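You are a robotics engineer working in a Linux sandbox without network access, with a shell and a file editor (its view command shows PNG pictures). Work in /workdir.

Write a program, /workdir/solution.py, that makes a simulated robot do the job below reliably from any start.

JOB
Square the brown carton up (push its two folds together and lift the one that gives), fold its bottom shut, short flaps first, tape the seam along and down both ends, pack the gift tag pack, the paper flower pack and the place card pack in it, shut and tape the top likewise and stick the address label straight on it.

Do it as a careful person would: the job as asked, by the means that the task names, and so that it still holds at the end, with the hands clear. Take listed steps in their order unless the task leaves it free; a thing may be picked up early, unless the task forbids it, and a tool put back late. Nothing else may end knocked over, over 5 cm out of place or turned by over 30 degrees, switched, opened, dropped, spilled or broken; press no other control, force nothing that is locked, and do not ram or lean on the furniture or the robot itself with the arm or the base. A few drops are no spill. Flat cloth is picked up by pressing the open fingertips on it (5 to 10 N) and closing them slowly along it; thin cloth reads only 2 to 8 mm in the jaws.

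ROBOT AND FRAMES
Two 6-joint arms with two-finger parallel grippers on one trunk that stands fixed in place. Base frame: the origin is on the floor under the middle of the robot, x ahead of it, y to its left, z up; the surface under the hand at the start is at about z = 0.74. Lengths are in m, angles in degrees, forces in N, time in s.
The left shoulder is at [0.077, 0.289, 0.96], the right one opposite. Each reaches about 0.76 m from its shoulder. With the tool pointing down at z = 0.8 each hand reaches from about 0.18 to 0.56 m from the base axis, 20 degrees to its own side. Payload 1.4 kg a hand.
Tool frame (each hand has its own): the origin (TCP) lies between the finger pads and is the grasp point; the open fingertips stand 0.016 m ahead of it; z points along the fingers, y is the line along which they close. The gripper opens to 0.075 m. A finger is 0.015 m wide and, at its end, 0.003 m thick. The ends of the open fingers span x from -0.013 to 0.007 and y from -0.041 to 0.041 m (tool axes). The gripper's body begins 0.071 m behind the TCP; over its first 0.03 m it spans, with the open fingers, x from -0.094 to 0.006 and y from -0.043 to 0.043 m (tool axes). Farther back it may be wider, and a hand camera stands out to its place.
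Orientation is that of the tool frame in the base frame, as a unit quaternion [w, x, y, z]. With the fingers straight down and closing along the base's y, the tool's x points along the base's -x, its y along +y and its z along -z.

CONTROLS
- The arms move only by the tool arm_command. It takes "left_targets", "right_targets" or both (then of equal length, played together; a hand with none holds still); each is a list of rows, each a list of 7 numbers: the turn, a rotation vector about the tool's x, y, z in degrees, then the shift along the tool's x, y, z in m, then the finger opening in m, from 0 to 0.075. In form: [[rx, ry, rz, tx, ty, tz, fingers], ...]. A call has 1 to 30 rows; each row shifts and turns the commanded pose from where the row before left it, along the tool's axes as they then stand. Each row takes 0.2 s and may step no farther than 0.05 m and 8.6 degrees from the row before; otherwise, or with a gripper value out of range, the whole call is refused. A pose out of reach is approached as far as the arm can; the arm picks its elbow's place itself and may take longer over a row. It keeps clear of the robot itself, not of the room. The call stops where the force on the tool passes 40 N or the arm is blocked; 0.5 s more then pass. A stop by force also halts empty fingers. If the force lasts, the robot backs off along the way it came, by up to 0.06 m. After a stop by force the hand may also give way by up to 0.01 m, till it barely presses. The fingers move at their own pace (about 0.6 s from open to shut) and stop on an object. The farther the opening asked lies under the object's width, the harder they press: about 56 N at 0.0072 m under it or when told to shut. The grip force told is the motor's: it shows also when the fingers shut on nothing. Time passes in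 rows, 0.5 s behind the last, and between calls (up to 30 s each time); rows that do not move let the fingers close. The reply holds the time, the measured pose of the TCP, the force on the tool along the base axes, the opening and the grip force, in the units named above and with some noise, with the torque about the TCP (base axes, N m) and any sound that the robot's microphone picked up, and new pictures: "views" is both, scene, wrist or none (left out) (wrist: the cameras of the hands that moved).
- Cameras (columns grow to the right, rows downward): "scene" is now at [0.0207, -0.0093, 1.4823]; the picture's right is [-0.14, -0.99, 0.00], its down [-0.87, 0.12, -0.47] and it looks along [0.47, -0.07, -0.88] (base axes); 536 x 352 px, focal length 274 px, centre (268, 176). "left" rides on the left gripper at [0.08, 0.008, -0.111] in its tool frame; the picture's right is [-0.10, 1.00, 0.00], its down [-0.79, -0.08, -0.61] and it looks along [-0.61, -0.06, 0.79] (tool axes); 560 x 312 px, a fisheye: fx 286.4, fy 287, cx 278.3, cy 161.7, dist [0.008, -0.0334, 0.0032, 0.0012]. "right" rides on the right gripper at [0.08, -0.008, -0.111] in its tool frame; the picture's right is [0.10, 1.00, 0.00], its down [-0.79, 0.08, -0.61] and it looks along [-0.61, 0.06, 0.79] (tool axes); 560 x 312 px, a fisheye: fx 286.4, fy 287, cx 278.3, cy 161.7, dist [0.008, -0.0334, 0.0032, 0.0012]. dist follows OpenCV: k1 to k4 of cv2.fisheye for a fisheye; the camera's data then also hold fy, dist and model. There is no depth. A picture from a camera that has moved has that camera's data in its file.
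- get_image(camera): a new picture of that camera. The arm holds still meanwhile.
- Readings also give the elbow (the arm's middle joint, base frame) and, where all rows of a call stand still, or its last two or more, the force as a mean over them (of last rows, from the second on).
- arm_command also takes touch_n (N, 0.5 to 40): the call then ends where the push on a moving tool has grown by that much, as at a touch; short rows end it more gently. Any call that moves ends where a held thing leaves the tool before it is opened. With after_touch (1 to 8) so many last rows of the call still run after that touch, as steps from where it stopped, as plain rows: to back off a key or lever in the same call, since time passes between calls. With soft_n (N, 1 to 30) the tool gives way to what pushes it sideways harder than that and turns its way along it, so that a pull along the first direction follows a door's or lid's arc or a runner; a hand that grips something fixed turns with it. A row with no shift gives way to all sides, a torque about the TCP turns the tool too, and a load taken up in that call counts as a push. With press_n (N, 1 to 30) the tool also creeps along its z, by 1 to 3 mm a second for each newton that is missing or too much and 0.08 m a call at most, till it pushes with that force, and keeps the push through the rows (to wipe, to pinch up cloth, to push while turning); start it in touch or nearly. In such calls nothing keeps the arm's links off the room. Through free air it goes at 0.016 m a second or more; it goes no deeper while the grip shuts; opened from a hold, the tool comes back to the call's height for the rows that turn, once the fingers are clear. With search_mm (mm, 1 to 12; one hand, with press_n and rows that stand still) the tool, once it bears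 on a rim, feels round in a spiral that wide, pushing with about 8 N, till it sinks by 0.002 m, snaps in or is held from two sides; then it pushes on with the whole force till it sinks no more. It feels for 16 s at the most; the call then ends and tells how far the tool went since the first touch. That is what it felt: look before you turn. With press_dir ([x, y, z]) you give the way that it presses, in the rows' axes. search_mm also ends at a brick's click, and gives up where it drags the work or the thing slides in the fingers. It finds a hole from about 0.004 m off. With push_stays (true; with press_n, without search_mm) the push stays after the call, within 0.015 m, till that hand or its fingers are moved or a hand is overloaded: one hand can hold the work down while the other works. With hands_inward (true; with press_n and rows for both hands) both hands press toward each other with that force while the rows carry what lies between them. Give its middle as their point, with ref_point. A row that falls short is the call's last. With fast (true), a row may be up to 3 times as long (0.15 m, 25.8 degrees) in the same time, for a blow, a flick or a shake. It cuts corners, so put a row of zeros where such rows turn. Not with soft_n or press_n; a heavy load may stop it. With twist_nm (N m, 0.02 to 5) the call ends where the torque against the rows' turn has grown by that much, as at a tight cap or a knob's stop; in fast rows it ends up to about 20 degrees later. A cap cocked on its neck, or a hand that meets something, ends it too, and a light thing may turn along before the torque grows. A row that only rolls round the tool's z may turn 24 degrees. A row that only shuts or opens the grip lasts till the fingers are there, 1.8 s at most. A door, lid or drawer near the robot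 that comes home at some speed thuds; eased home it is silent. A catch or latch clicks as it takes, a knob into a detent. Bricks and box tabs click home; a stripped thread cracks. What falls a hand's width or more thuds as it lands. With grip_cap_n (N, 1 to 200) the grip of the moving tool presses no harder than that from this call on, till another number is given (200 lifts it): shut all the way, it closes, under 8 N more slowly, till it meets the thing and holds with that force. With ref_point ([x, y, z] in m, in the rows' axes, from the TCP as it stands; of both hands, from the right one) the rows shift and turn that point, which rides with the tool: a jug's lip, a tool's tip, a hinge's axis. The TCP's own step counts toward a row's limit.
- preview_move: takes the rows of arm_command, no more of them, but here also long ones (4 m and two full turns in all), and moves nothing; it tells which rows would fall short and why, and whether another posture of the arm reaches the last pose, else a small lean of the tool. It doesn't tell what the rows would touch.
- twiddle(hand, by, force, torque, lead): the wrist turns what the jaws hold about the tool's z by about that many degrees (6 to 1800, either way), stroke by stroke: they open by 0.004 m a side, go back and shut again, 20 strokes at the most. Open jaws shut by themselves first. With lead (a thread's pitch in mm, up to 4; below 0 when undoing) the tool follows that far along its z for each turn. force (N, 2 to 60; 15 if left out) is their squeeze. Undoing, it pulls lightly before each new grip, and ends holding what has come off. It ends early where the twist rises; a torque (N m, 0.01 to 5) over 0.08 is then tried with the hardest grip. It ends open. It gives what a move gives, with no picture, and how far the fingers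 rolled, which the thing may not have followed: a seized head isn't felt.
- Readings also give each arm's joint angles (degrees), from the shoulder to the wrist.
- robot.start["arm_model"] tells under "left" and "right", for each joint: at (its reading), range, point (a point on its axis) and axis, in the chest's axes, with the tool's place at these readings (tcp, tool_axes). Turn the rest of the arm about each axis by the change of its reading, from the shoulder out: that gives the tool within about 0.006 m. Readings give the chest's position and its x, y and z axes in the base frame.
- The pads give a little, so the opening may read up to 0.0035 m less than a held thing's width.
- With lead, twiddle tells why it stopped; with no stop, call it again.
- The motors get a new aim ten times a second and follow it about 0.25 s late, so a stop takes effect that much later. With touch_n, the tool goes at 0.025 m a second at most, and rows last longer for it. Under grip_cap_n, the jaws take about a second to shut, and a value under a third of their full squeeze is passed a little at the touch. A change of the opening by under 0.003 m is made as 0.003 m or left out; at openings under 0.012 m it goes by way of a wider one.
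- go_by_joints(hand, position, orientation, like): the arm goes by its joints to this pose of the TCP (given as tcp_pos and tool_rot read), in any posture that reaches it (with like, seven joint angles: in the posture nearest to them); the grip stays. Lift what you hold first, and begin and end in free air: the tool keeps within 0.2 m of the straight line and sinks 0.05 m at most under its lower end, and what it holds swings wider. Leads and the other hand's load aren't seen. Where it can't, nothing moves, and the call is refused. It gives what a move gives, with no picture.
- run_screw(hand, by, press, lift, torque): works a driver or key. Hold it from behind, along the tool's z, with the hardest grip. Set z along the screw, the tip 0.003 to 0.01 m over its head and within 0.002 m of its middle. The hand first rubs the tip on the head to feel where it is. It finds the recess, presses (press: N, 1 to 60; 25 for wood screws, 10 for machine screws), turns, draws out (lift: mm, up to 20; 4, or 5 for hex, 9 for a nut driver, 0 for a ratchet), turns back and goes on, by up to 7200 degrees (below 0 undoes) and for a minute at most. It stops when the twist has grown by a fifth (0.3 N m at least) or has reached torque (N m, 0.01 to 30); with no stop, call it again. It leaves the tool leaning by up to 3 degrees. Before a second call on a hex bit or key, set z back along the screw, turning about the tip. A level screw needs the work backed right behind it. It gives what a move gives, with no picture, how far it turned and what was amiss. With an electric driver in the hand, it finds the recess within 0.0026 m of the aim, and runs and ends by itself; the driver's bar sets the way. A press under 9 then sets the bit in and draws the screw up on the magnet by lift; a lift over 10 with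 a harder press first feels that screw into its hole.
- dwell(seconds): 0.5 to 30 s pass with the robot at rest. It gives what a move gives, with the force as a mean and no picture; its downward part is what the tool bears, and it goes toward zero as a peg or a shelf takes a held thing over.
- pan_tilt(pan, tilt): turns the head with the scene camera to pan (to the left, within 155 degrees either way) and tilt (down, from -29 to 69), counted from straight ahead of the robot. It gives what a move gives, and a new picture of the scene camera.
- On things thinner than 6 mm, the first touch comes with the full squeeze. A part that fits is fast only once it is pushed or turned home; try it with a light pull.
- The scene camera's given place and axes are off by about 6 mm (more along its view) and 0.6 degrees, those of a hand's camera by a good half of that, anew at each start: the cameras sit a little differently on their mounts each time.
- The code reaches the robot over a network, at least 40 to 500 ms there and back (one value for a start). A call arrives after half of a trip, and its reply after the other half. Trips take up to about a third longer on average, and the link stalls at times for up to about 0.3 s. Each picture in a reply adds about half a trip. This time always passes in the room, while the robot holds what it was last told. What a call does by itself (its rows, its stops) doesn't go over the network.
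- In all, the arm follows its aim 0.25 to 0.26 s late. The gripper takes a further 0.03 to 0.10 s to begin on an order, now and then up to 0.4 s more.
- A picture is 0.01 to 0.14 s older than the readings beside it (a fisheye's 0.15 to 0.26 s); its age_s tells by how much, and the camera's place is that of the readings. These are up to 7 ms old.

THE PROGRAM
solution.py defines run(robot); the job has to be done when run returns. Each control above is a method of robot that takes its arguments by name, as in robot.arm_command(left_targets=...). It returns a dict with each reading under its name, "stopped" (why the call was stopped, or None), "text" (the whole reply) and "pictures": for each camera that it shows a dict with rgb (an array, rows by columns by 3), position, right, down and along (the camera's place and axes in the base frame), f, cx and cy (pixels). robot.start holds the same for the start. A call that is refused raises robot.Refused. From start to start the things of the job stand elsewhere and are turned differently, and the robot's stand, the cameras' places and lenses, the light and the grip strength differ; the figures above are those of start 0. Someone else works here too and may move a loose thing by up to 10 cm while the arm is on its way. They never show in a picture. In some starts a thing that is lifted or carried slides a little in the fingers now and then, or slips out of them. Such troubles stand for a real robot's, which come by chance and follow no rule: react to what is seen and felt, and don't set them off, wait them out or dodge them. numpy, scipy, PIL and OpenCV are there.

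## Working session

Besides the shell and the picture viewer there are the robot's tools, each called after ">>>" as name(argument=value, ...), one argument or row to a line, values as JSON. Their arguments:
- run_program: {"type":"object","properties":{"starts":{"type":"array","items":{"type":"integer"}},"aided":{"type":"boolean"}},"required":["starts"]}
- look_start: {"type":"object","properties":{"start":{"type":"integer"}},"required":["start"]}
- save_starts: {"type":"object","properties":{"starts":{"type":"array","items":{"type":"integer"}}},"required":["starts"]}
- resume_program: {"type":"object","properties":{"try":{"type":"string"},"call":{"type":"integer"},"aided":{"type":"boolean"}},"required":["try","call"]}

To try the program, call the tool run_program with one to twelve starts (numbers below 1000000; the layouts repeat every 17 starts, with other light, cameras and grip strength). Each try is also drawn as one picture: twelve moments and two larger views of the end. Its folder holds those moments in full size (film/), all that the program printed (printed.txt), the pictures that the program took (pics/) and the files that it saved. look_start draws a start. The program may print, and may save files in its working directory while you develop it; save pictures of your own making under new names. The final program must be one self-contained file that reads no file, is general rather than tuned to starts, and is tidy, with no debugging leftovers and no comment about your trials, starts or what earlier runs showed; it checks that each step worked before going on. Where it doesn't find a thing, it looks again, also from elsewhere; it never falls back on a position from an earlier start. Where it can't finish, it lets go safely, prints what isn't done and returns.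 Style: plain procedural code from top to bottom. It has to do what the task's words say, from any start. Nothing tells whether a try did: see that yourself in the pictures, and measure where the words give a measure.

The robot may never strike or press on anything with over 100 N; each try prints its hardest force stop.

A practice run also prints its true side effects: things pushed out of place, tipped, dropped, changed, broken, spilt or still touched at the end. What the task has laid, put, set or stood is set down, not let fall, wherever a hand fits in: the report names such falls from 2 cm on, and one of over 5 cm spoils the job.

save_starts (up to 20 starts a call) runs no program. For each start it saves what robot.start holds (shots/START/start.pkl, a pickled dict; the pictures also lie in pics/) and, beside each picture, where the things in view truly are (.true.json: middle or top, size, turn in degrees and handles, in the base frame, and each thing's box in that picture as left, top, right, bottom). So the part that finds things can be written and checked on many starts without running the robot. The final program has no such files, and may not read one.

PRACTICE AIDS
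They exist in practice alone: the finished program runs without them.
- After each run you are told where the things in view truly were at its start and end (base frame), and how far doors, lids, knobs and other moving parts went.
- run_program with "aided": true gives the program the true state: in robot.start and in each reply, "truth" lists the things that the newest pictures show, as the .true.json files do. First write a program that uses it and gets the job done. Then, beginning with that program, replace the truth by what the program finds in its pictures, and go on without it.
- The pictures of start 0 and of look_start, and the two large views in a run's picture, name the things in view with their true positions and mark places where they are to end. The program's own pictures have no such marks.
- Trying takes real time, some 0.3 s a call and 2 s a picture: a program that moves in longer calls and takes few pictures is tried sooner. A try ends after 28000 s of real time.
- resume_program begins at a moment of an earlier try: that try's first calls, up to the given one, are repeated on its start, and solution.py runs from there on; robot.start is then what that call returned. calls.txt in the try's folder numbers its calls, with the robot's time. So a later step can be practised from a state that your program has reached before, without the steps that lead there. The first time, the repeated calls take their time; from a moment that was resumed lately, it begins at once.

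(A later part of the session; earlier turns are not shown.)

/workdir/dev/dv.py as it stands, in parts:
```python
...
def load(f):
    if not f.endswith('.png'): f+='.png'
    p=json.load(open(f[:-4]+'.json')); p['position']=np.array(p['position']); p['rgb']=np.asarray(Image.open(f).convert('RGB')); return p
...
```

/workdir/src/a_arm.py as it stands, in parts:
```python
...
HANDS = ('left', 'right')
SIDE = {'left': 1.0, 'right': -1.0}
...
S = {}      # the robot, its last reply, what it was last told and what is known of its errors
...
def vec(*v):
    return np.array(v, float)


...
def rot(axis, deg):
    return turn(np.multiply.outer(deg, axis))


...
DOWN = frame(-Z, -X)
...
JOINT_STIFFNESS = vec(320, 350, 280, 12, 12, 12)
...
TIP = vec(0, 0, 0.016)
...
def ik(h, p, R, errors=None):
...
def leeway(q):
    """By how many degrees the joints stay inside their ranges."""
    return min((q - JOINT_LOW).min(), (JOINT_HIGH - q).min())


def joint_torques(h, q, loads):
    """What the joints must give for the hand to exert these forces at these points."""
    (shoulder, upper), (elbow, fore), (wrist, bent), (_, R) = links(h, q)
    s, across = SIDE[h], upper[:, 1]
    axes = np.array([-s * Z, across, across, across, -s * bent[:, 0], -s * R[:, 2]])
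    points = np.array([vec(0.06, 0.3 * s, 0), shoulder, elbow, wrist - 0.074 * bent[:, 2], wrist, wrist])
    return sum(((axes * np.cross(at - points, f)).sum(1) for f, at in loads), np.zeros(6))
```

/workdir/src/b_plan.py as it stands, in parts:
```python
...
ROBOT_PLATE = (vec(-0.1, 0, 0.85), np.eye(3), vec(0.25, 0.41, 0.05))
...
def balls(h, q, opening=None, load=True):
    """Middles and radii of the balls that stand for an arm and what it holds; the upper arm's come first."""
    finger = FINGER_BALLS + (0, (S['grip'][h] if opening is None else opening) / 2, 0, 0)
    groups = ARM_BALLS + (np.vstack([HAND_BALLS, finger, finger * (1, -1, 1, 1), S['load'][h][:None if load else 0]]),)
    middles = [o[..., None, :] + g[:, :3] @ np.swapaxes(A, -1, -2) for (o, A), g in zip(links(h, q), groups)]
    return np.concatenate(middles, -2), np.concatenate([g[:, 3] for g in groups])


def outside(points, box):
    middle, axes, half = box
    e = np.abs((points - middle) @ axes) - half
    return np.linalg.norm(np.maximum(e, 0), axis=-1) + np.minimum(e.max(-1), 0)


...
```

```bash
cd /workdir && cat dev/mk.sh dev/r5.py dev/r4.py dev/r1.py; cat dev/diag.py 2>/dev/null | head -80; ls; ls dev
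```

```text
#!/bin/bash
# mk.sh [X.py] [RUNDIR CALL]: dev build; mk.sh final: clean build
cd /workdir
if [ "$1" = final ]; then cat src/?_*.py > solution.py; python3 -m py_compile solution.py && date; exit; fi
cat src/?_*.py dev/y_dev.py dev/diag.py > solution.py; [ -n "$1" ] && [ "$1" != - ] && cat dev/$1 >> solution.py
python3 - "$2" "$3" >> solution.py <<'PY'
import sys,glob,pickle,base64
if sys.argv[1]:
    call=int(sys.argv[2])
    f=open(glob.glob('/workdir/runs/%s*'%sys.argv[1])[0]+'/state.pkl','rb'); st=None
    while True:
        try: n,*s=pickle.load(f)
        except EOFError: break
        if n==call: st=s
    assert st is not None
    print('\nRESUME_CALL=%d\nRESUME=%r'%(call,base64.b64encode(pickle.dumps(st))))
else: print('\nRESUME_CALL=0\nRESUME=None')
PY
cat dev/z_dev.py >> solution.py; python3 -m py_compile solution.py && date


def run(robot):
    begin(robot)
    S['told'] = {h: joints(h) for h in HANDS}
    S['aim'] = {h: (*pose(h), []) for h in HANDS}
    watch()
    def goal(h, t, z, swung, out=0.0, force=0.0):
        v, s = WHERE['carton'], SIDE[h]
        W = rot(Z, v[2] * (1 - t))
        middle = flat(v) - rot(Z, v[2]) @ X * 0.018
        middle += (S['spot'] + X * 0.0 - middle) * t
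        R = aimed(-s * 78, 62, s * (78 + swung))
        return tip(middle + Z * z + W @ Y * s * (0.114 + out), R, force * (0.1 * Z - s * W @ Y))
    def rep(tag):
        look('scene'); c = TRUTH['brown carton']; l, r = fingertips('left'), fingertips('right')
        print(tag, 'tilt', c['tilt'], c['yaw'], ((c['centre'] - (l + r) / 2) * 1000).round(), 'r %.0f d %.0f' % (np.linalg.norm(c['centre'] - (l + r) / 2) * 1000, np.linalg.norm(l - r) * 1000), [round(S['reply'][h + '_ft_force'][1]) for h in HANDS])
    approach(goal, 0, 0.93, 0, 0.04)
    both(goal, [(0, 0.805, 0, 0.025)], step=0.025)
    both(goal, [(0, 0.805, 0, 0, 1), (0, 0.805, 0, 0, 8)], step=0.01)
    rep('clasp')
    for w in ((0.1, 0.825, 0), (0.3, 0.845, 0), (0.6, 0.858, 0), (0.8, 0.87, 0), (0.9, 0.892, 0)):
        both(goal, [(*w, 0, 8)], step=0.011)
        rep(w)
    for z in (0.87, 0.85, 0.834):
        both(goal, [(1, z, 0, 0, 8)], step=0.008)
        rep(z)
    both(goal, [(1, 0.842, 0), (1, 0.842, 0, 0.025), (1, 0.95, 0, 0.04)], step=0.015)
    rep('free')


def trace():
    st, at = S['seen']
    print('%d' % S['robot'].n, np.round(np.array(st) * 1000).astype(int), (at * 1000).round().astype(int), np.round(S['reply']['right_ft_force']).astype(int), *S['sounds'])
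    S['sounds'].clear()


_look = look
def look(c):
    pic = _look(c)
    if c == 'left' and 'gun' not in ROOM and 'blue tape gun' in TRUTH:
        o, G = roller(); t = TRUTH['blue tape gun']
        print('  gun est-true', ((o + G @ vec(-0.141, 0.05, 0) - t['centre']) * 1000).round().astype(int), t['yaw'], t['tilt'])
    return pic


def run(robot):
    begin(robot)
    S['told'] = {h: joints(h) for h in HANDS}
    S['aim'] = {h: (*pose(h), []) for h in HANDS}
    watch()
    tape_half()
    watch()
    half_turn()
    tape_half()
    watch()
    turn_over()


_ease = ease_creases
def ease_creases(*a):
    r = _ease(*a); look('scene')
    print('#%d ease' % S['robot'].n, r, 'wall', TRUTH['brown carton left wall']['now'])
    return r


def run(robot):
    begin(robot)
    get_ready()
    park = parking_place()
    take_gun(park)
    lay_gun(park)
    square()
    stand_up()
    spread_long_flaps()
    watch(flaps=[8, 8] + [3] * 6)
    print('deep', fold_short_flaps())
    watch()
    print('shut', fold_long_flaps())
    watch(flaps=[8, 8] + [3] * 6)


VERBOSE = False


def cmp_carton(tag):
    T = TRUTH; c = T['brown carton']; v = WHERE['carton']
    a = [t['now'] if 'back' not in n else 180 - t['now'] for n, t in T.items() if n.endswith('wall')]
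    fl = ' '.join(sorted(['%s%s%.0f' % (n.split()[2][0], n.split()[3][0].upper(), t['now']) for n, t in T.items() if 'flap' in n], key=lambda s: s[1] + s[0]))
    if S['stance'] == 'lying':
        m = flat(c['centre']) + rot(Z, c['yaw']) @ X * 0.076 * cos(a[0])
    else:
        m = flat(c['centre']) + rot(Z, c['yaw']) @ Y * (0.0755 if c['centre'][2] > 0.83 else -0.0755)
    print('#%d t%.0f %s err %s %.1f sh %.1f/%.1f fl %s | %s %s' % (S['robot'].n, S['reply']['t'], tag, ((v[:2] - m[:2]) * 1000).round().astype(int), wrap(v[2] - c['yaw'] - 90, 180), v[3], a[0] - 90, v[4:].round().astype(int), fl, S['seen'][1:]), v[:3].round(3)) if VERBOSE else print('#%d t%.0f %s err %s %.1f sh %.1f %s' % (S['robot'].n, S['reply']['t'], tag, ((v[:2] - m[:2]) * 1000).round().astype(int), wrap(v[2] - c['yaw'] - 90, 180), a[0] - 90, S['seen'][1:]), v[:3].round(3))


def cmp_thing(name):
    v = WHERE[name]
    if name == 'gun':
        t = TRUTH['blue tape gun']; m = flat(t['centre']) + rot(Z, t['yaw']) @ vec(0.141, -0.05, 0); d = wrap(v[2] - t['yaw'])
    elif name == 'flat carton':
        t = TRUTH['brown carton']; m = flat(t['centre']) - rot(Z, t['yaw'] + 90) @ Y * 0.075; d = wrap(v[2] - t['yaw'] - 90)
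    elif name == 'feeder':
        t = TRUTH['address label']; m = flat(t['centre']) + rot(Z, t['yaw'] + 90) @ X * 0.033; d = wrap(v[2] - t['yaw'] - 90)
    else:
        t = TRUTH[name]; m = vec(*t['centre']); d = wrap(v[2] - t['yaw'], 180)
    print('#%d %s err %s %.1f' % (S['robot'].n, name[:6], ((v[:2] - m[:2]) * 1000).round().astype(int), d), np.round(S['seen'][1:], 2), v.round(3))


_watch, _reach_over, _has_moved, _ffc = watch, reach_over, has_moved, find_flat_carton


def watch(*a, **k):
    import sys
    try:
        return _watch(*a, **k)
    finally:
        if 'brown carton' in TRUTH: cmp_carton(sys._getframe(1).f_code.co_name)


def reach_over(h, name, hover):
    _reach_over(h, name, hover)
    if TRUTH: cmp_thing(name)


def find_flat_carton():
    _ffc()
    if TRUTH: cmp_thing('flat carton')


def has_moved(*a):
    r = _has_moved(*a)
    if r or S['seen'][1] < 0.3: print('has_moved', r, S['seen'])
    return r
__pycache__
dev
pics
runs
shots
solution.py
src
start0
b.sh
c1.py
c2.py
c3.py
cam.py
diag.py
dq.py
dry.py
dv.py
e1.py
e2.py
e3.py
e4.py
e5.py
e6.py
e7.py
ed.py
f1.py
f2.py
f3.py
f4.py
geo.py
job.py
kin.py
l1.py
lay.pkl
lay.py
lg.py
lib0.py
mk.sh
mont.py
mot.py
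off.py
p1.py
p2.py
p3.py
p4.py
p5.py
proxy.py
q1.py
q2.py
q3.py
q4.py
r1.py
r2.py
r3.py
r4.py
r5.py
s1.py
s2.py
s3.py
s4.py
s5.py
sph.py
sv.py
t1.py
t2.py
t3.py
t4.py
t5.py
v.py
y_dev.py
z_dev.py
```

```bash
cd /workdir && cat dev/dry.py dev/y_dev.py dev/z_dev.py dev/off.py; cat /tmp/d1.py; ls runs | tail -8; ls runs/072*; sed -n 1,200p dev/q4.py | tail -70
```

```text
# dry run: mock robot, no vision. usage: exec this, then dry(k, fn)
exec(open('/workdir/dev/off.py').read())
import sys
class Mock:
    def __init__(s,k):
        s.start=pickle.load(open('/workdir/shots/%d/start.pkl'%k,'rb')); s.t=0; s.n=0
        s.P={h:fk(h,joints(h,s.start),AS_READ) for h in HANDS}; s.g=dict.fromkeys(HANDS,0.075)
    def rep(s):
        r={'stopped':None,'text':'','t':s.t}; s.n+=1
        for h in HANDS:
            x,y,z,w=Rotation.from_matrix(s.P[h][1]).as_quat()
            r.update({h+'_tcp_pos':s.P[h][0],h+'_tool_rot':[w,x,y,z],h+'_finger_gap':max(s.g[h],MOCKGAP.get(h,0.002)),h+'_ft_force':[0,0,0],h+'_gripper_force':50})
        return r
    def arm_command(s,**kw):
        for h in HANDS:
            rows=kw.get(h+'_targets',[])
            assert len(rows)<=30
            for r in rows:
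                r=np.array(r); assert np.linalg.norm(r[:3])<=8.6 and np.linalg.norm(r[3:6])<=0.05 and 0<=r[6]<=0.075,r
                p,R=s.P[h]; s.P[h]=(p+R@r[3:6],R@turn(r[:3])); s.g[h]=r[6]
            if rows: n=len(rows)
        s.t+=0.2*n+0.8
        return s.rep()
    def dwell(s,seconds): s.t+=seconds+0.3; return s.rep()
    def get_image(s,camera): s.t+=0.45; return s.rep()
MOCKGAP={}; STAT={}
def who():
    fr=sys._getframe(2)
    while fr.f_code.co_name in ('go','both','travel','approach','<dictcomp>','<listcomp>','<genexpr>','play','fingers','order_for','_play','_order','within_reach'): fr=fr.f_back
    return fr.f_code.co_name
def stat(key,v):
    d=STAT.setdefault(key,{}); 
    if K not in d or v[0]<d[K][0]: d[K]=v
_order0,_play0=order_for,play
def order_for(h,p,R,loads):
    return _order0(h,p,R,loads)
_reach0=within_reach
def within_reach(h,p,R,pivot,low=JOINT_LOW,high=JOINT_HIGH):
    q=_reach0(h,p,R,pivot,low,high); m=np.minimum(q-low,high-q); j=m.argmin(); P,Q=fk(h,q); e=np.linalg.norm(P+Q@pivot-p-R@pivot)*1000
    stat((who(),h,'lee'),(-round(float(np.linalg.norm(rotvec(R.T@Q)))),'J%d%s%s'%(j+1,'-' if q[j]-low[j]<high[j]-q[j] else '+','!%d'%e if e>2 else '')))
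    return q
def play(ways,grips=None,hold=0,**o):
    w=who()
    for h,way in ways.items():
        m,r=balls(h,way,(grips or {}).get(h)); m,r=m[:,3:],r[3:]
        for name in ROOM:
            if 'carton' not in name and not (name in DRYBUT.get(w,())): d=np.min([outside(m,b)-r for b in ROOM[name]],0).min(0); stat((w,h,'room'),(round(1000*float(d.min())),name[:4]+str(d.argmin()+3)))
        d=(outside(m,ROBOT_PLATE)-r).min(0); stat((w,h,'room'),(round(1000*float(d.min())),'plate%d'%(d.argmin()+3)))
    n=len(way); stat((w,'both','arms'),(round(1000*float(arm_gap({h:ways.get(h,np.tile(S['told'][h],(n,1))) for h in HANDS}).min())),''))
    return _play0(ways,grips,hold,**o)
DRYBUT={}
def look(c): call('get_image',camera=c)
def locate(*a): return True
def has_moved(*a): look('scene'); return False
def watch(*a,**k):
    travel(grip=0.075, **{h: lookout(h) for h in HANDS}); [look(c) for c in 'abc']
GUNS={10:(0.52,-0.64,5),11:(0.54,-0.56,0),14:(0.49,-0.58,10),15:(0.36,-0.41,0),16:(0.48,-0.55,25)}
def dry(k,fn):
    global K
    K=k; reset(); T=LAY[k]; begin(Mock(k))
    c=T['brown carton']; note('flat carton',np.r_[(flat(c['centre'])-rot(Z,c['yaw']+90)@Y*0.075)[:2],c['yaw']+90])
    g=T.get('blue tape gun'); g=(*g['centre'][:2],g['yaw']) if g else GUNS[k]
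    note('gun',np.r_[(flat(g)+rot(Z,g[2])@vec(0.141,-0.05,0))[:2],g[2]])
    t=T['address label']; note('feeder',np.r_[(flat(t['centre'])+rot(Z,t['yaw']+90)@X*0.033)[:2],t['yaw']+90])
    for n in PACKS: note(n,np.r_[T[n]['centre'][:2],wrap(T[n]['yaw'],180)])
    far, edge = max(0.58, WHERE['flat carton'][0] + 0.21), WHERE['feeder'][1] - 0.08
    ROOM['beyond'] = [(vec(far + 0.14, edge - 0.3, 0.835), rot(Y, 23), vec(0.09, 0.3, 0.19)),
                      (vec(WHERE['feeder'][0] + 0.35, 0.3, TABLE), np.eye(3), vec(0.2, 0.3, 0.09)),
                      (vec(0.4, min(-0.77, WHERE['gun'][1] - 0.3) - 0.1, 1), np.eye(3), vec(1, 0.1, 1))]
    S['told']={h:ik(h,*AWAY[h][:2]) for h in HANDS}; S['aim']=dict(AWAY); S['robot'].P={h:AWAY[h][:2] for h in HANDS}
    try: fn()
    except Trouble as e:
        import traceback; print(k,'TROUBLE',e,[(f.name,f.lineno) for f in traceback.extract_tb(e.__traceback__)][1:4])
    return round(S['robot'].t)
def summary(lee=-3,room=15,arms=15):
    for key,d in STAT.items():
        bad={k:v for k,v in d.items() if v[0]<{'lee':lee,'room':room,'arms':arms}[key[2]]}
        if bad: print(*key,' '.join('%d:%d%s'%(k,*v) for k,v in bad.items()))



import pickle as _pk, base64 as _b64
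np.set_printoptions(precision=4, suppress=True, linewidth=200)
TRUTH = {}


class Proxy:
    """Dev only: counts and logs calls, keeps the program's state before each of them."""

    def __init__(self, robot):
        self.r = robot
        self.start = robot.start
        self.n = RESUME_CALL
        TRUTH.update({t['name']: t for t in robot.start.get('truth', [])})

    def keep(self):
        st = {k: v for k, v in S.items() if k not in ('robot', 'reply')}
        with open('state.pkl', 'ab') as f:
            _pk.dump((self.n, st, ROOM, TRUTH, WHERE), f)

    def __getattr__(self, name):
        f = getattr(self.r, name)
        if name == 'Refused':
            return f

        def call(**kw):
            self.keep()
            r = f(**kw)
            self.n += 1
            TRUTH.update({t['name']: t for t in r.get('truth', [])})
            import sys
            fr = sys._getframe(1); tags = []
            while fr:
                tags.append('%s:%d' % (fr.f_code.co_name, fr.f_lineno)); fr = fr.f_back
            with open('log.pkl', 'ab') as g:
                _pk.dump(dict(n=self.n, name=name, kw=kw, tags=tags, aim=dict(S.get('aim', {})), errors=dict(S.get('errors', {})), reply={k: v for k, v in r.items() if k != 'pictures'},
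                              pics={c: {a: b for a, b in p.items() if a != 'rgb'} for c, p in r.get('pictures', {}).items()}), g)
            odd = [l for l in r['text'].split('\n') if not l.startswith(('t:', 'left_', 'right_', 'chest', 'head', 'left joints', 'right joints', 'pictures', 'stops so far', 'heard'))]
            if odd and name == 'arm_command' and not r['stopped']:
                print('  #%d' % self.n, [t for t in tags[:6] if t.split(':')[0] not in ('call', 'play', 'go', 'travel')][:2], ' | '.join(odd)[:150])
            return r
        return call


_begin, _run = begin, run


def begin(robot):
    _begin(robot)
    if RESUME:
        st, room, tr, wh = _pk.loads(_b64.b64decode(RESUME))
        S.update(st); ROOM.update(room); WHERE.update(wh); TRUTH.update({**tr, **TRUTH})


def run(robot):
    p = Proxy(robot)
    try:
        _run(p)
    except Exception as e:
        import traceback
        print('EXC', repr(e)[:130], [(f.name, f.lineno) for f in traceback.extract_tb(e.__traceback__)][1:6])
    p.keep()

import json, glob, pickle, os, time
for _f in sorted(glob.glob('/workdir/src/?_*.py')): exec(compile(open(_f).read(),_f,'exec'))
from PIL import Image
np.set_printoptions(precision=4, suppress=True, linewidth=200)
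def reset():
    S.clear(); ROOM.clear(); WHERE.clear()
    S.update(errors=dict.fromkeys(HANDS,AS_READ), load={h: np.zeros((0, 4)) for h in HANDS}, colours={}, mount={c: np.zeros(6) for c in ('scene',)+HANDS}, grip=dict.fromkeys(HANDS,0.075), sounds=[])
reset()
def rd(n): return glob.glob('/workdir/runs/%s*'%n)[0]
def readlog(n):
    f=open(rd(n)+'/log.pkl','rb'); L=[]
    while True:
        try: L.append(pickle.load(f))
        except EOFError: break
    for a,b in zip(L,L[1:]): b['reply']={**{k:v for k,v in a['reply'].items() if k!='truth'},**b['reply']}
    files={}
    for g in sorted(glob.glob(rd(n)+'/pics/*.png')):
        b=os.path.basename(g)
        if not b.startswith('000_'): files.setdefault(b[:-4].split('_')[1],[]).append(g)
    for c in files:
        E=[e for e in L if c in e['pics']]
        for e,g in zip(E[::-1],files[c][::-1]): e['pics'][c]['file']=g
    return L
def picof(e,c=None):
    c=c or list(e['pics'])[0]
    p=dict(e['pics'][c]); p['rgb']=np.asarray(Image.open(p['file']).convert('RGB'))
    return develop(c,dict(e['reply'],pictures={c:p}))
def truth(e): return {t['name']:t for t in e['reply'].get('truth',[])}
def stateat(n,call):
    f=open(rd(n)+'/state.pkl','rb')
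    while True:
        k,st,room,tr,*wh=pickle.load(f)
        if k==call:
            S.update(st); ROOM.clear(); ROOM.update(room)
            if wh: WHERE.clear(); WHERE.update(wh[0])
            return tr
def save(im,n='a'): Image.fromarray(np.ascontiguousarray(im)).save('/workdir/pics/%s.png'%n)
def overlay(pic,parts,sc=1,edges=None,col=(0,255,0)):
    im=cv2.resize(pic['rgb'],None,fx=sc,fy=sc,interpolation=cv2.INTER_CUBIC).copy()
    t=np.linspace(0,1,9)[:,None]
    for _,c in parts:
        for a,b in rim_edges(pic,c):
            px=(np.clip(project(pic,c[a]*t+c[b]*(1-t)),-2000,2000)+0.5)*sc-0.5
            cv2.polylines(im,[np.round(px*8).astype(np.int32)],False,col,1,cv2.LINE_AA,3)
    if edges is not None:
        for p in edges[2]: cv2.circle(im,tuple(np.round((p+0.5)*sc-0.5).astype(int).tolist()),1,(255,0,255),-1)
    return im
def tile(ims,cols):
    h=max(i.shape[0] for i in ims); w=max(i.shape[1] for i in ims)
    M=np.zeros((h*((len(ims)+cols-1)//cols),w*cols,3),np.uint8)
    for k,i in enumerate(ims): M[k//cols*h:k//cols*h+i.shape[0],k%cols*w:k%cols*w+i.shape[1]]=i if i.ndim==3 else i[...,None]
    return M
if os.path.exists('/workdir/pics/a.png'): os.remove('/workdir/pics/a.png')
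if os.path.exists('/workdir/dev/lay.pkl'): LAY=pickle.load(open('/workdir/dev/lay.pkl','rb'))
exec(open('/workdir/dev/dry.py').read())
MOCKGAP['right']=0.022
def job():
    park=parking_place(); note('gun',park)
    v=WHERE['flat carton']; del ROOM['flat carton']; S['stance']='lying'; note_carton(np.r_[v[:2],np.zeros(10)])
    S['spot']=working_spot(); 
    for st,n in (('on its flaps',12),('upright',8)):
        S['stance']=st; note_carton(np.r_[S['spot'][:2],0,0,52,52,90,90,0,0,0,0][:n])
        tape_half(); half_turn()
        if n==12: turn_over()
DRYBUT.update(take_gun=('gun',),reach_over=('gun',),lay_gun=('gun',))
for k in (0,3,10,15): print(k,dry(k,job),end='; ')
print(); summary()
068_start3
069_start3
070_start0
070_start10
070_start3
070_start9
071_start3
072_start3
calls.txt
film
film.png
log.pkl
pics
printed.txt
solution.py
state.pkl
    go(**{h: (S['cmd'][h][0] - Z * 0.04, None)}, step=0.02)
    go(**{h: (None, None, w - 0.007)}, hold=2)
    go(**{h: (p + Z * 0.06, R)}, step=0.03)


def packs_now():
    T = tru()
    print('   ', [(n[:5], t['centre'], t['yaw'], t['tilt']) for n, t in T.items() if 'pack' in n])


def pack(name, c, psi, x, roll, turn, floor, stage):
    t = S['T'][name]
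    L, w, hgt = t['size']
    top = TABLE + hgt
    p, yaw = vec(*t['centre'][:2], top - 0.002), t['yaw']
    m, R = grasp_for('right', p, yaw)
    print(name, m)
    if m < 5:
        m, R = grasp_for('left', p, yaw)
        print('ferry', m)
        pick('left', p, R, w)
        q = vec(*stage, p[2])
        Q = rot(Z, (0 - yaw + 90) % 180 - 90) @ R
        go(left=[(q + Z * 0.06, Q), (q + Z * 0.002, Q)], step=0.025)
        go(left=(None, None, 0.075), hold=2)
        go(left=[(q + Z * 0.07, Q), (vec(0.3, 0.25, 0.93), DOWN)])
        packs_now()
        t = S['T'][name]
        p, yaw = vec(*t['centre'][:2], top - 0.002), t['yaw']
        m, R = grasp_for('right', p, yaw)
    pick('right', p, R, w)
    W = rot(Z, psi)
    Q0 = W @ rot(Z, turn) @ DOWN
    Q = W @ rot(Y, -np.sign(x) * roll) @ rot(Z, turn) @ DOWN
    q = vec(*c[:2], floor + 0.004 + 0.028 * math.sin(math.radians(roll)) + (hgt - 0.002) * math.cos(math.radians(roll))) + W @ vec(x, 0.003 if turn else 0, 0)
    mid = q - W @ X * x * (0.6 if turn else 0)
    go(right=[(vec(*p[:2], 0.965), R)] + [(vec(*mid[:2], 0.965), Q)], step=0.04)
    shot('right')
    go(right=[(mid + Z * 0.03, Q), (q, Q)], step=0.02)
    shot('right')
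    packs_now()
    go(right=(None, None, w + 0.009), hold=2)
    go(right=[(q - Q[:, 2] * 0.035, Q), (vec(*mid[:2], 0.95), Q)], step=0.025)
    shot('right')
    packs_now()
    report()


def run(robot):
    init(robot); S['quiet'] = 2
    resync(0.07)
    c, psi = box_true(0.907)
    flip(c, psi, vec(0.44, -0.17, 0))
    rim = 0.833
    c, psi = box_true(rim)
    spread(c, psi, rim)
    spread_short(c, psi, rim)
    go(left=jway('left', vec(0.3, 0.25, 0.96), DOWN))
    c, psi = box_true(rim)
    print(c, psi, S['n'])
    S['quiet'] = 0
    pack('gift tag pack', c, psi, 0.028, 15, 90, 0.748, (0.36, 0.02))
    S['quiet'] = 2
    c, psi = box_true(rim)
    pack('paper flower pack', c, psi, -0.027, 15, 90, 0.748, (0.36, 0.02))
    c, psi = box_true(rim)
    pack('place card pack', c, psi, -0.022, 0, 0, 0.782, (0.36, 0.02))
    c, psi = box_true(rim)
    short_flaps(c, psi, rim, over=150, waits=(6,))
    long_flaps(c, psi, rim, wait=3)
```

```bash
cd /workdir && cat > /tmp/s1.py <<'E'
exec(open('/workdir/dev/off.py').read())
S['grip']=dict.fromkeys(HANDS,0.0)
spots=[(0.41,-0.17),(0.45,-0.17),(0.41,-0.26),(0.45,-0.26)]
def path(sp):
    for th,dx,z in ((0,-0.055,0.838),(30,-0.04,0.892),(60,-0.02,0.915),(90,0.0,0.91),(90,-0.025,0.874)):
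        yield th,vec(sp[0]+dx,sp[1],z)
for h in HANDS:
    s=SIDE[h]; res=[]
    for tilt in (35,42,50,58):
      for roll in range(-180,180,15):
        for th0 in range(-90,-9,10):
            R0=rot(X,-s*tilt)@rot(Z,roll)@DOWN
            lee=1e9;low=9;wall=9;ks=[];room=9
            for sp in spots:
                for th,P in path(sp):
                    R=rot(Y,th0+th)@R0; p=P+Y*s*0.116-R@TIP
                    q=ik(h,p,R); lee=min(lee,leeway(q))
                    if lee<-6: break
                    m,r=balls(h,q); 
                    low=min(low,(m[29:,2]-r[29:]).min() if 0 else (m[17:32,2]-r[17:32]).min())
                    near=np.linalg.norm((m-P)[:,[0,2]],axis=1)<0.17
                    k=near.copy(); k[32:]=False
                    wall=min(wall,((m[k,1]-sp[1])*s-r[k]-0.114).min())
                    room=min(room,(outside(m[3:],ROBOT_PLATE)-r[3:]).min())
                    t=joint_torques(h,q,[(Y,p+R@TIP)]); ks.append(1/(t**2/JOINT_STIFFNESS).sum()/1000)
                if lee<-6: break
            if lee>=-6 and wall>0.008 and low>0.775: res.append((round(lee),tilt,roll,th0,round(low,3),round(wall,3),round(room,3),round(min(ks),2),round(max(ks),2)))
    print(h); [print(r) for r in sorted(res)[::-1][:14]]
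E
python3 /tmp/s1.py
```

```text
left
(16, 58, 15, -60, np.float64(0.783), np.float64(0.052), np.float64(0.055), np.float64(0.71), np.float64(1.39))
(14, 58, 30, -60, np.float64(0.8), np.float64(0.055), np.float64(0.045), np.float64(0.81), np.float64(1.47))
(12, 58, 30, -50, np.float64(0.817), np.float64(0.055), np.float64(0.045), np.float64(0.8), np.float64(1.6))
(9, 58, -135, -50, np.float64(0.814), np.float64(0.025), np.float64(0.002), np.float64(0.42), np.float64(0.61))
(5, 50, 30, -70, np.float64(0.781), np.float64(0.045), np.float64(0.027), np.float64(0.58), np.float64(0.93))
(3, 58, 30, -70, np.float64(0.777), np.float64(0.055), np.float64(0.041), np.float64(0.83), np.float64(1.35))
(3, 58, -105, -60, np.float64(0.82), np.float64(0.02), np.float64(-0.005), np.float64(0.41), np.float64(0.62))
(3, 50, 45, -70, np.float64(0.799), np.float64(0.04), np.float64(0.028), np.float64(0.64), np.float64(0.97))
(3, 42, 60, -70, np.float64(0.82), np.float64(0.01), np.float64(0.013), np.float64(0.5), np.float64(0.7))
(2, 58, 45, -60, np.float64(0.82), np.float64(0.058), np.float64(0.038), np.float64(0.93), np.float64(1.52))
(2, 58, -90, -60, np.float64(0.81), np.float64(0.023), np.float64(0.003), np.float64(0.41), np.float64(0.67))
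(1, 58, 45, -70, np.float64(0.795), np.float64(0.058), np.float64(0.039), np.float64(0.92), np.float64(1.41))
(0, 58, 30, -40, np.float64(0.811), np.float64(0.055), np.float64(0.049), np.float64(0.79), np.float64(1.74))
(0, 58, -120, -60, np.float64(0.813), np.float64(0.021), np.float64(-0.01), np.float64(0.41), np.float64(0.58))
right
```

```bash
cd /workdir && sed -i 's/for h in HANDS:/for h,kk in (("right",0.75),("right",0.55),("right",0.35)):/; s/rot(Y,th0+th)@R0/rot(Y,th0+th*kk)@R0/; s/range(-90,-9,10)/range(-90,11,10)/; s/print(h);/print(h,kk);/; s/\[:14\]/[:7]/; s/res.append((\(.*\)))$/res.append(tuple(map(float,(\1))))/' /tmp/s1.py && python3 /tmp/s1.py
```

```text
right 0.75
(2.0, 42.0, -60.0, -80.0, 0.794, 0.01, 0.005, 0.5, 0.87)
(-4.0, 50.0, -90.0, -80.0, 0.792, 0.023, 0.025, 0.76, 1.23)
(-5.0, 50.0, -75.0, -80.0, 0.803, 0.025, 0.023, 0.71, 1.12)
right 0.55
(9.0, 42.0, -30.0, -70.0, 0.784, 0.034, 0.029, 0.42, 0.56)
(9.0, 42.0, -45.0, -70.0, 0.802, 0.02, 0.022, 0.46, 0.63)
(9.0, 42.0, -60.0, -70.0, 0.82, 0.01, 0.019, 0.5, 0.71)
(8.0, 35.0, -30.0, -70.0, 0.786, 0.018, 0.023, 0.36, 0.43)
(7.0, 42.0, -135.0, -60.0, 0.777, 0.02, 0.033, 0.56, 0.93)
(6.0, 42.0, -120.0, -60.0, 0.781, 0.01, 0.043, 0.58, 0.9)
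(5.0, 50.0, -105.0, -70.0, 0.777, 0.025, 0.043, 0.8, 1.35)
right 0.35
(16.0, 42.0, 0.0, -60.0, 0.786, 0.027, 0.046, 0.36, 0.42)
(16.0, 42.0, -15.0, -60.0, 0.796, 0.03, 0.034, 0.39, 0.44)
(16.0, 42.0, -30.0, -60.0, 0.811, 0.034, 0.026, 0.42, 0.48)
(16.0, 42.0, -45.0, -60.0, 0.829, 0.02, 0.023, 0.46, 0.54)
(16.0, 42.0, -60.0, -60.0, 0.831, 0.01, 0.024, 0.5, 0.61)
(16.0, 42.0, -120.0, -60.0, 0.781, 0.01, 0.043, 0.63, 0.9)
(16.0, 35.0, 0.0, -50.0, 0.816, 0.016, 0.035, 0.32, 0.38)
```

```bash
cd /workdir && cat dev/ed.py; sed -n 1,200p dev/l1.py | tail -40; python3 - <<'E'
import pickle
L=pickle.load(open('/workdir/dev/lay.pkl','rb'))
print(L[0]['address label']); print(L[0]['gift tag pack']); print(list(L[0]))
E
```

```text
def sub(f,a,b):
    f='/workdir/'+f
    s=open(f).read(); assert s.count(a)==1,(f,s.count(a),a); open(f,'w').write(s.replace(a,b))
def redef(f,name,new):
    """replace top-level def name by new text"""
    import re
    f='/workdir/'+f; s=open(f).read()
    m=re.search(r'^def %s\(.*?(?=^\S|\Z)'%name,s,re.S|re.M); assert m,name
    m=re.compile(r'^def %s\(.*?\n(?=\n\n\S|\Z)'%name,re.S|re.M).search(s); assert m,name
    open(f,'w').write(s[:m.start()]+new.strip('\n')+'\n'+s[m.end():])
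    out.append(np.r_[((flat(WHERE['feeder']) - rot(Z, WHERE['feeder'][2]) @ X * 0.033)[:2] - t['centre'][:2]) * 1000, wrap(WHERE['feeder'][2] - t['yaw'] - 90)].round().astype(int).tolist())
    print('errs', out)


def lab(tag):
    call('get_image', camera='scene')
    t = TRUTH['address label']
    print(tag, t['centre'], t['yaw'], t['tilt'], 'gap', gap('left'), 'tcp', pose('left')[0].round(3), S['reply']['left_ft_force'], S['sounds'], TRUTH.get('label feeder', {}).get('centre'))


def run(robot):
    begin(robot)
    get_ready()
    print(S['zero'], S['mount'], robot.n)
    errs()
    h = 'left'
    for n in list(PACKS) + ['feeder']:
        target = flat(WHERE[n], 0.77 if n != 'feeder' else 0.81)
        q = viewpoints(h, target, 0.2, 0.26, 35)
        pic = look_from(h, q[np.linalg.norm(q - true_joints(h), axis=1).argmin()])
        print(n, locate(n, [pic], WHERE[n], 0.05, (-10, 0, 10)), S['seen'])
    errs()
    W = rot(Z, WHERE['feeder'][2])
    edge = flat(WHERE['feeder'], 0.815) - W @ X * 0.083
    best = max((W @ rot(Y, 30) @ frame(X, s * Y) for s in (1, -1)), key=lambda R: leeway(ik(h, edge, R)))
    R = best
    print('leeway', leeway(ik(h, edge, R)), ik(h, edge, R).round())
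    at = edge + W @ X * 0.015
    travel(grip=0.03, left=tip(at - R[:, 2] * 0.06, R))
    look(h)
    go(left=[tip(at, R)], step=0.015)
    look(h)
    fingers(h, 0.0)
    look(h); lab('pinched')
    go(left=[tip(at - W @ X * 0.02 + Z * 0.01, R)], step=0.01)
    look(h); lab('pulled 2')
    go(left=[tip(at - W @ X * 0.05 + Z * 0.04, R)], step=0.01)
    look(h); lab('pulled 5')
    go(left=[tip(at - W @ X * 0.05 + Z * 0.10, R)], step=0.02)
    look(h); lab('up')
{'name': 'address label', 'centre': [0.544, 0.1, 0.815], 'size': [0.064, 0.1, 0.0], 'yaw': -90.0, 'tilt': 0, 'foot_top_z': [0.814, 0.816]}
{'name': 'gift tag pack', 'centre': [0.37, 0.026, 0.752], 'size': [0.092, 0.056, 0.024], 'yaw': 28.0, 'tilt': 0, 'foot_top_z': [0.74, 0.764]}
['brown carton', 'gift tag pack', 'brown carton inside', 'paper flower pack', 'place card pack', 'address label', 'brown carton front bottom flap', 'brown carton left bottom flap', 'brown carton back bottom flap', 'brown carton left wall', 'brown carton back wall', 'brown carton front top flap', 'brown carton left top flap', 'brown carton back top flap', 'label feeder', 'blue tape gun']
```

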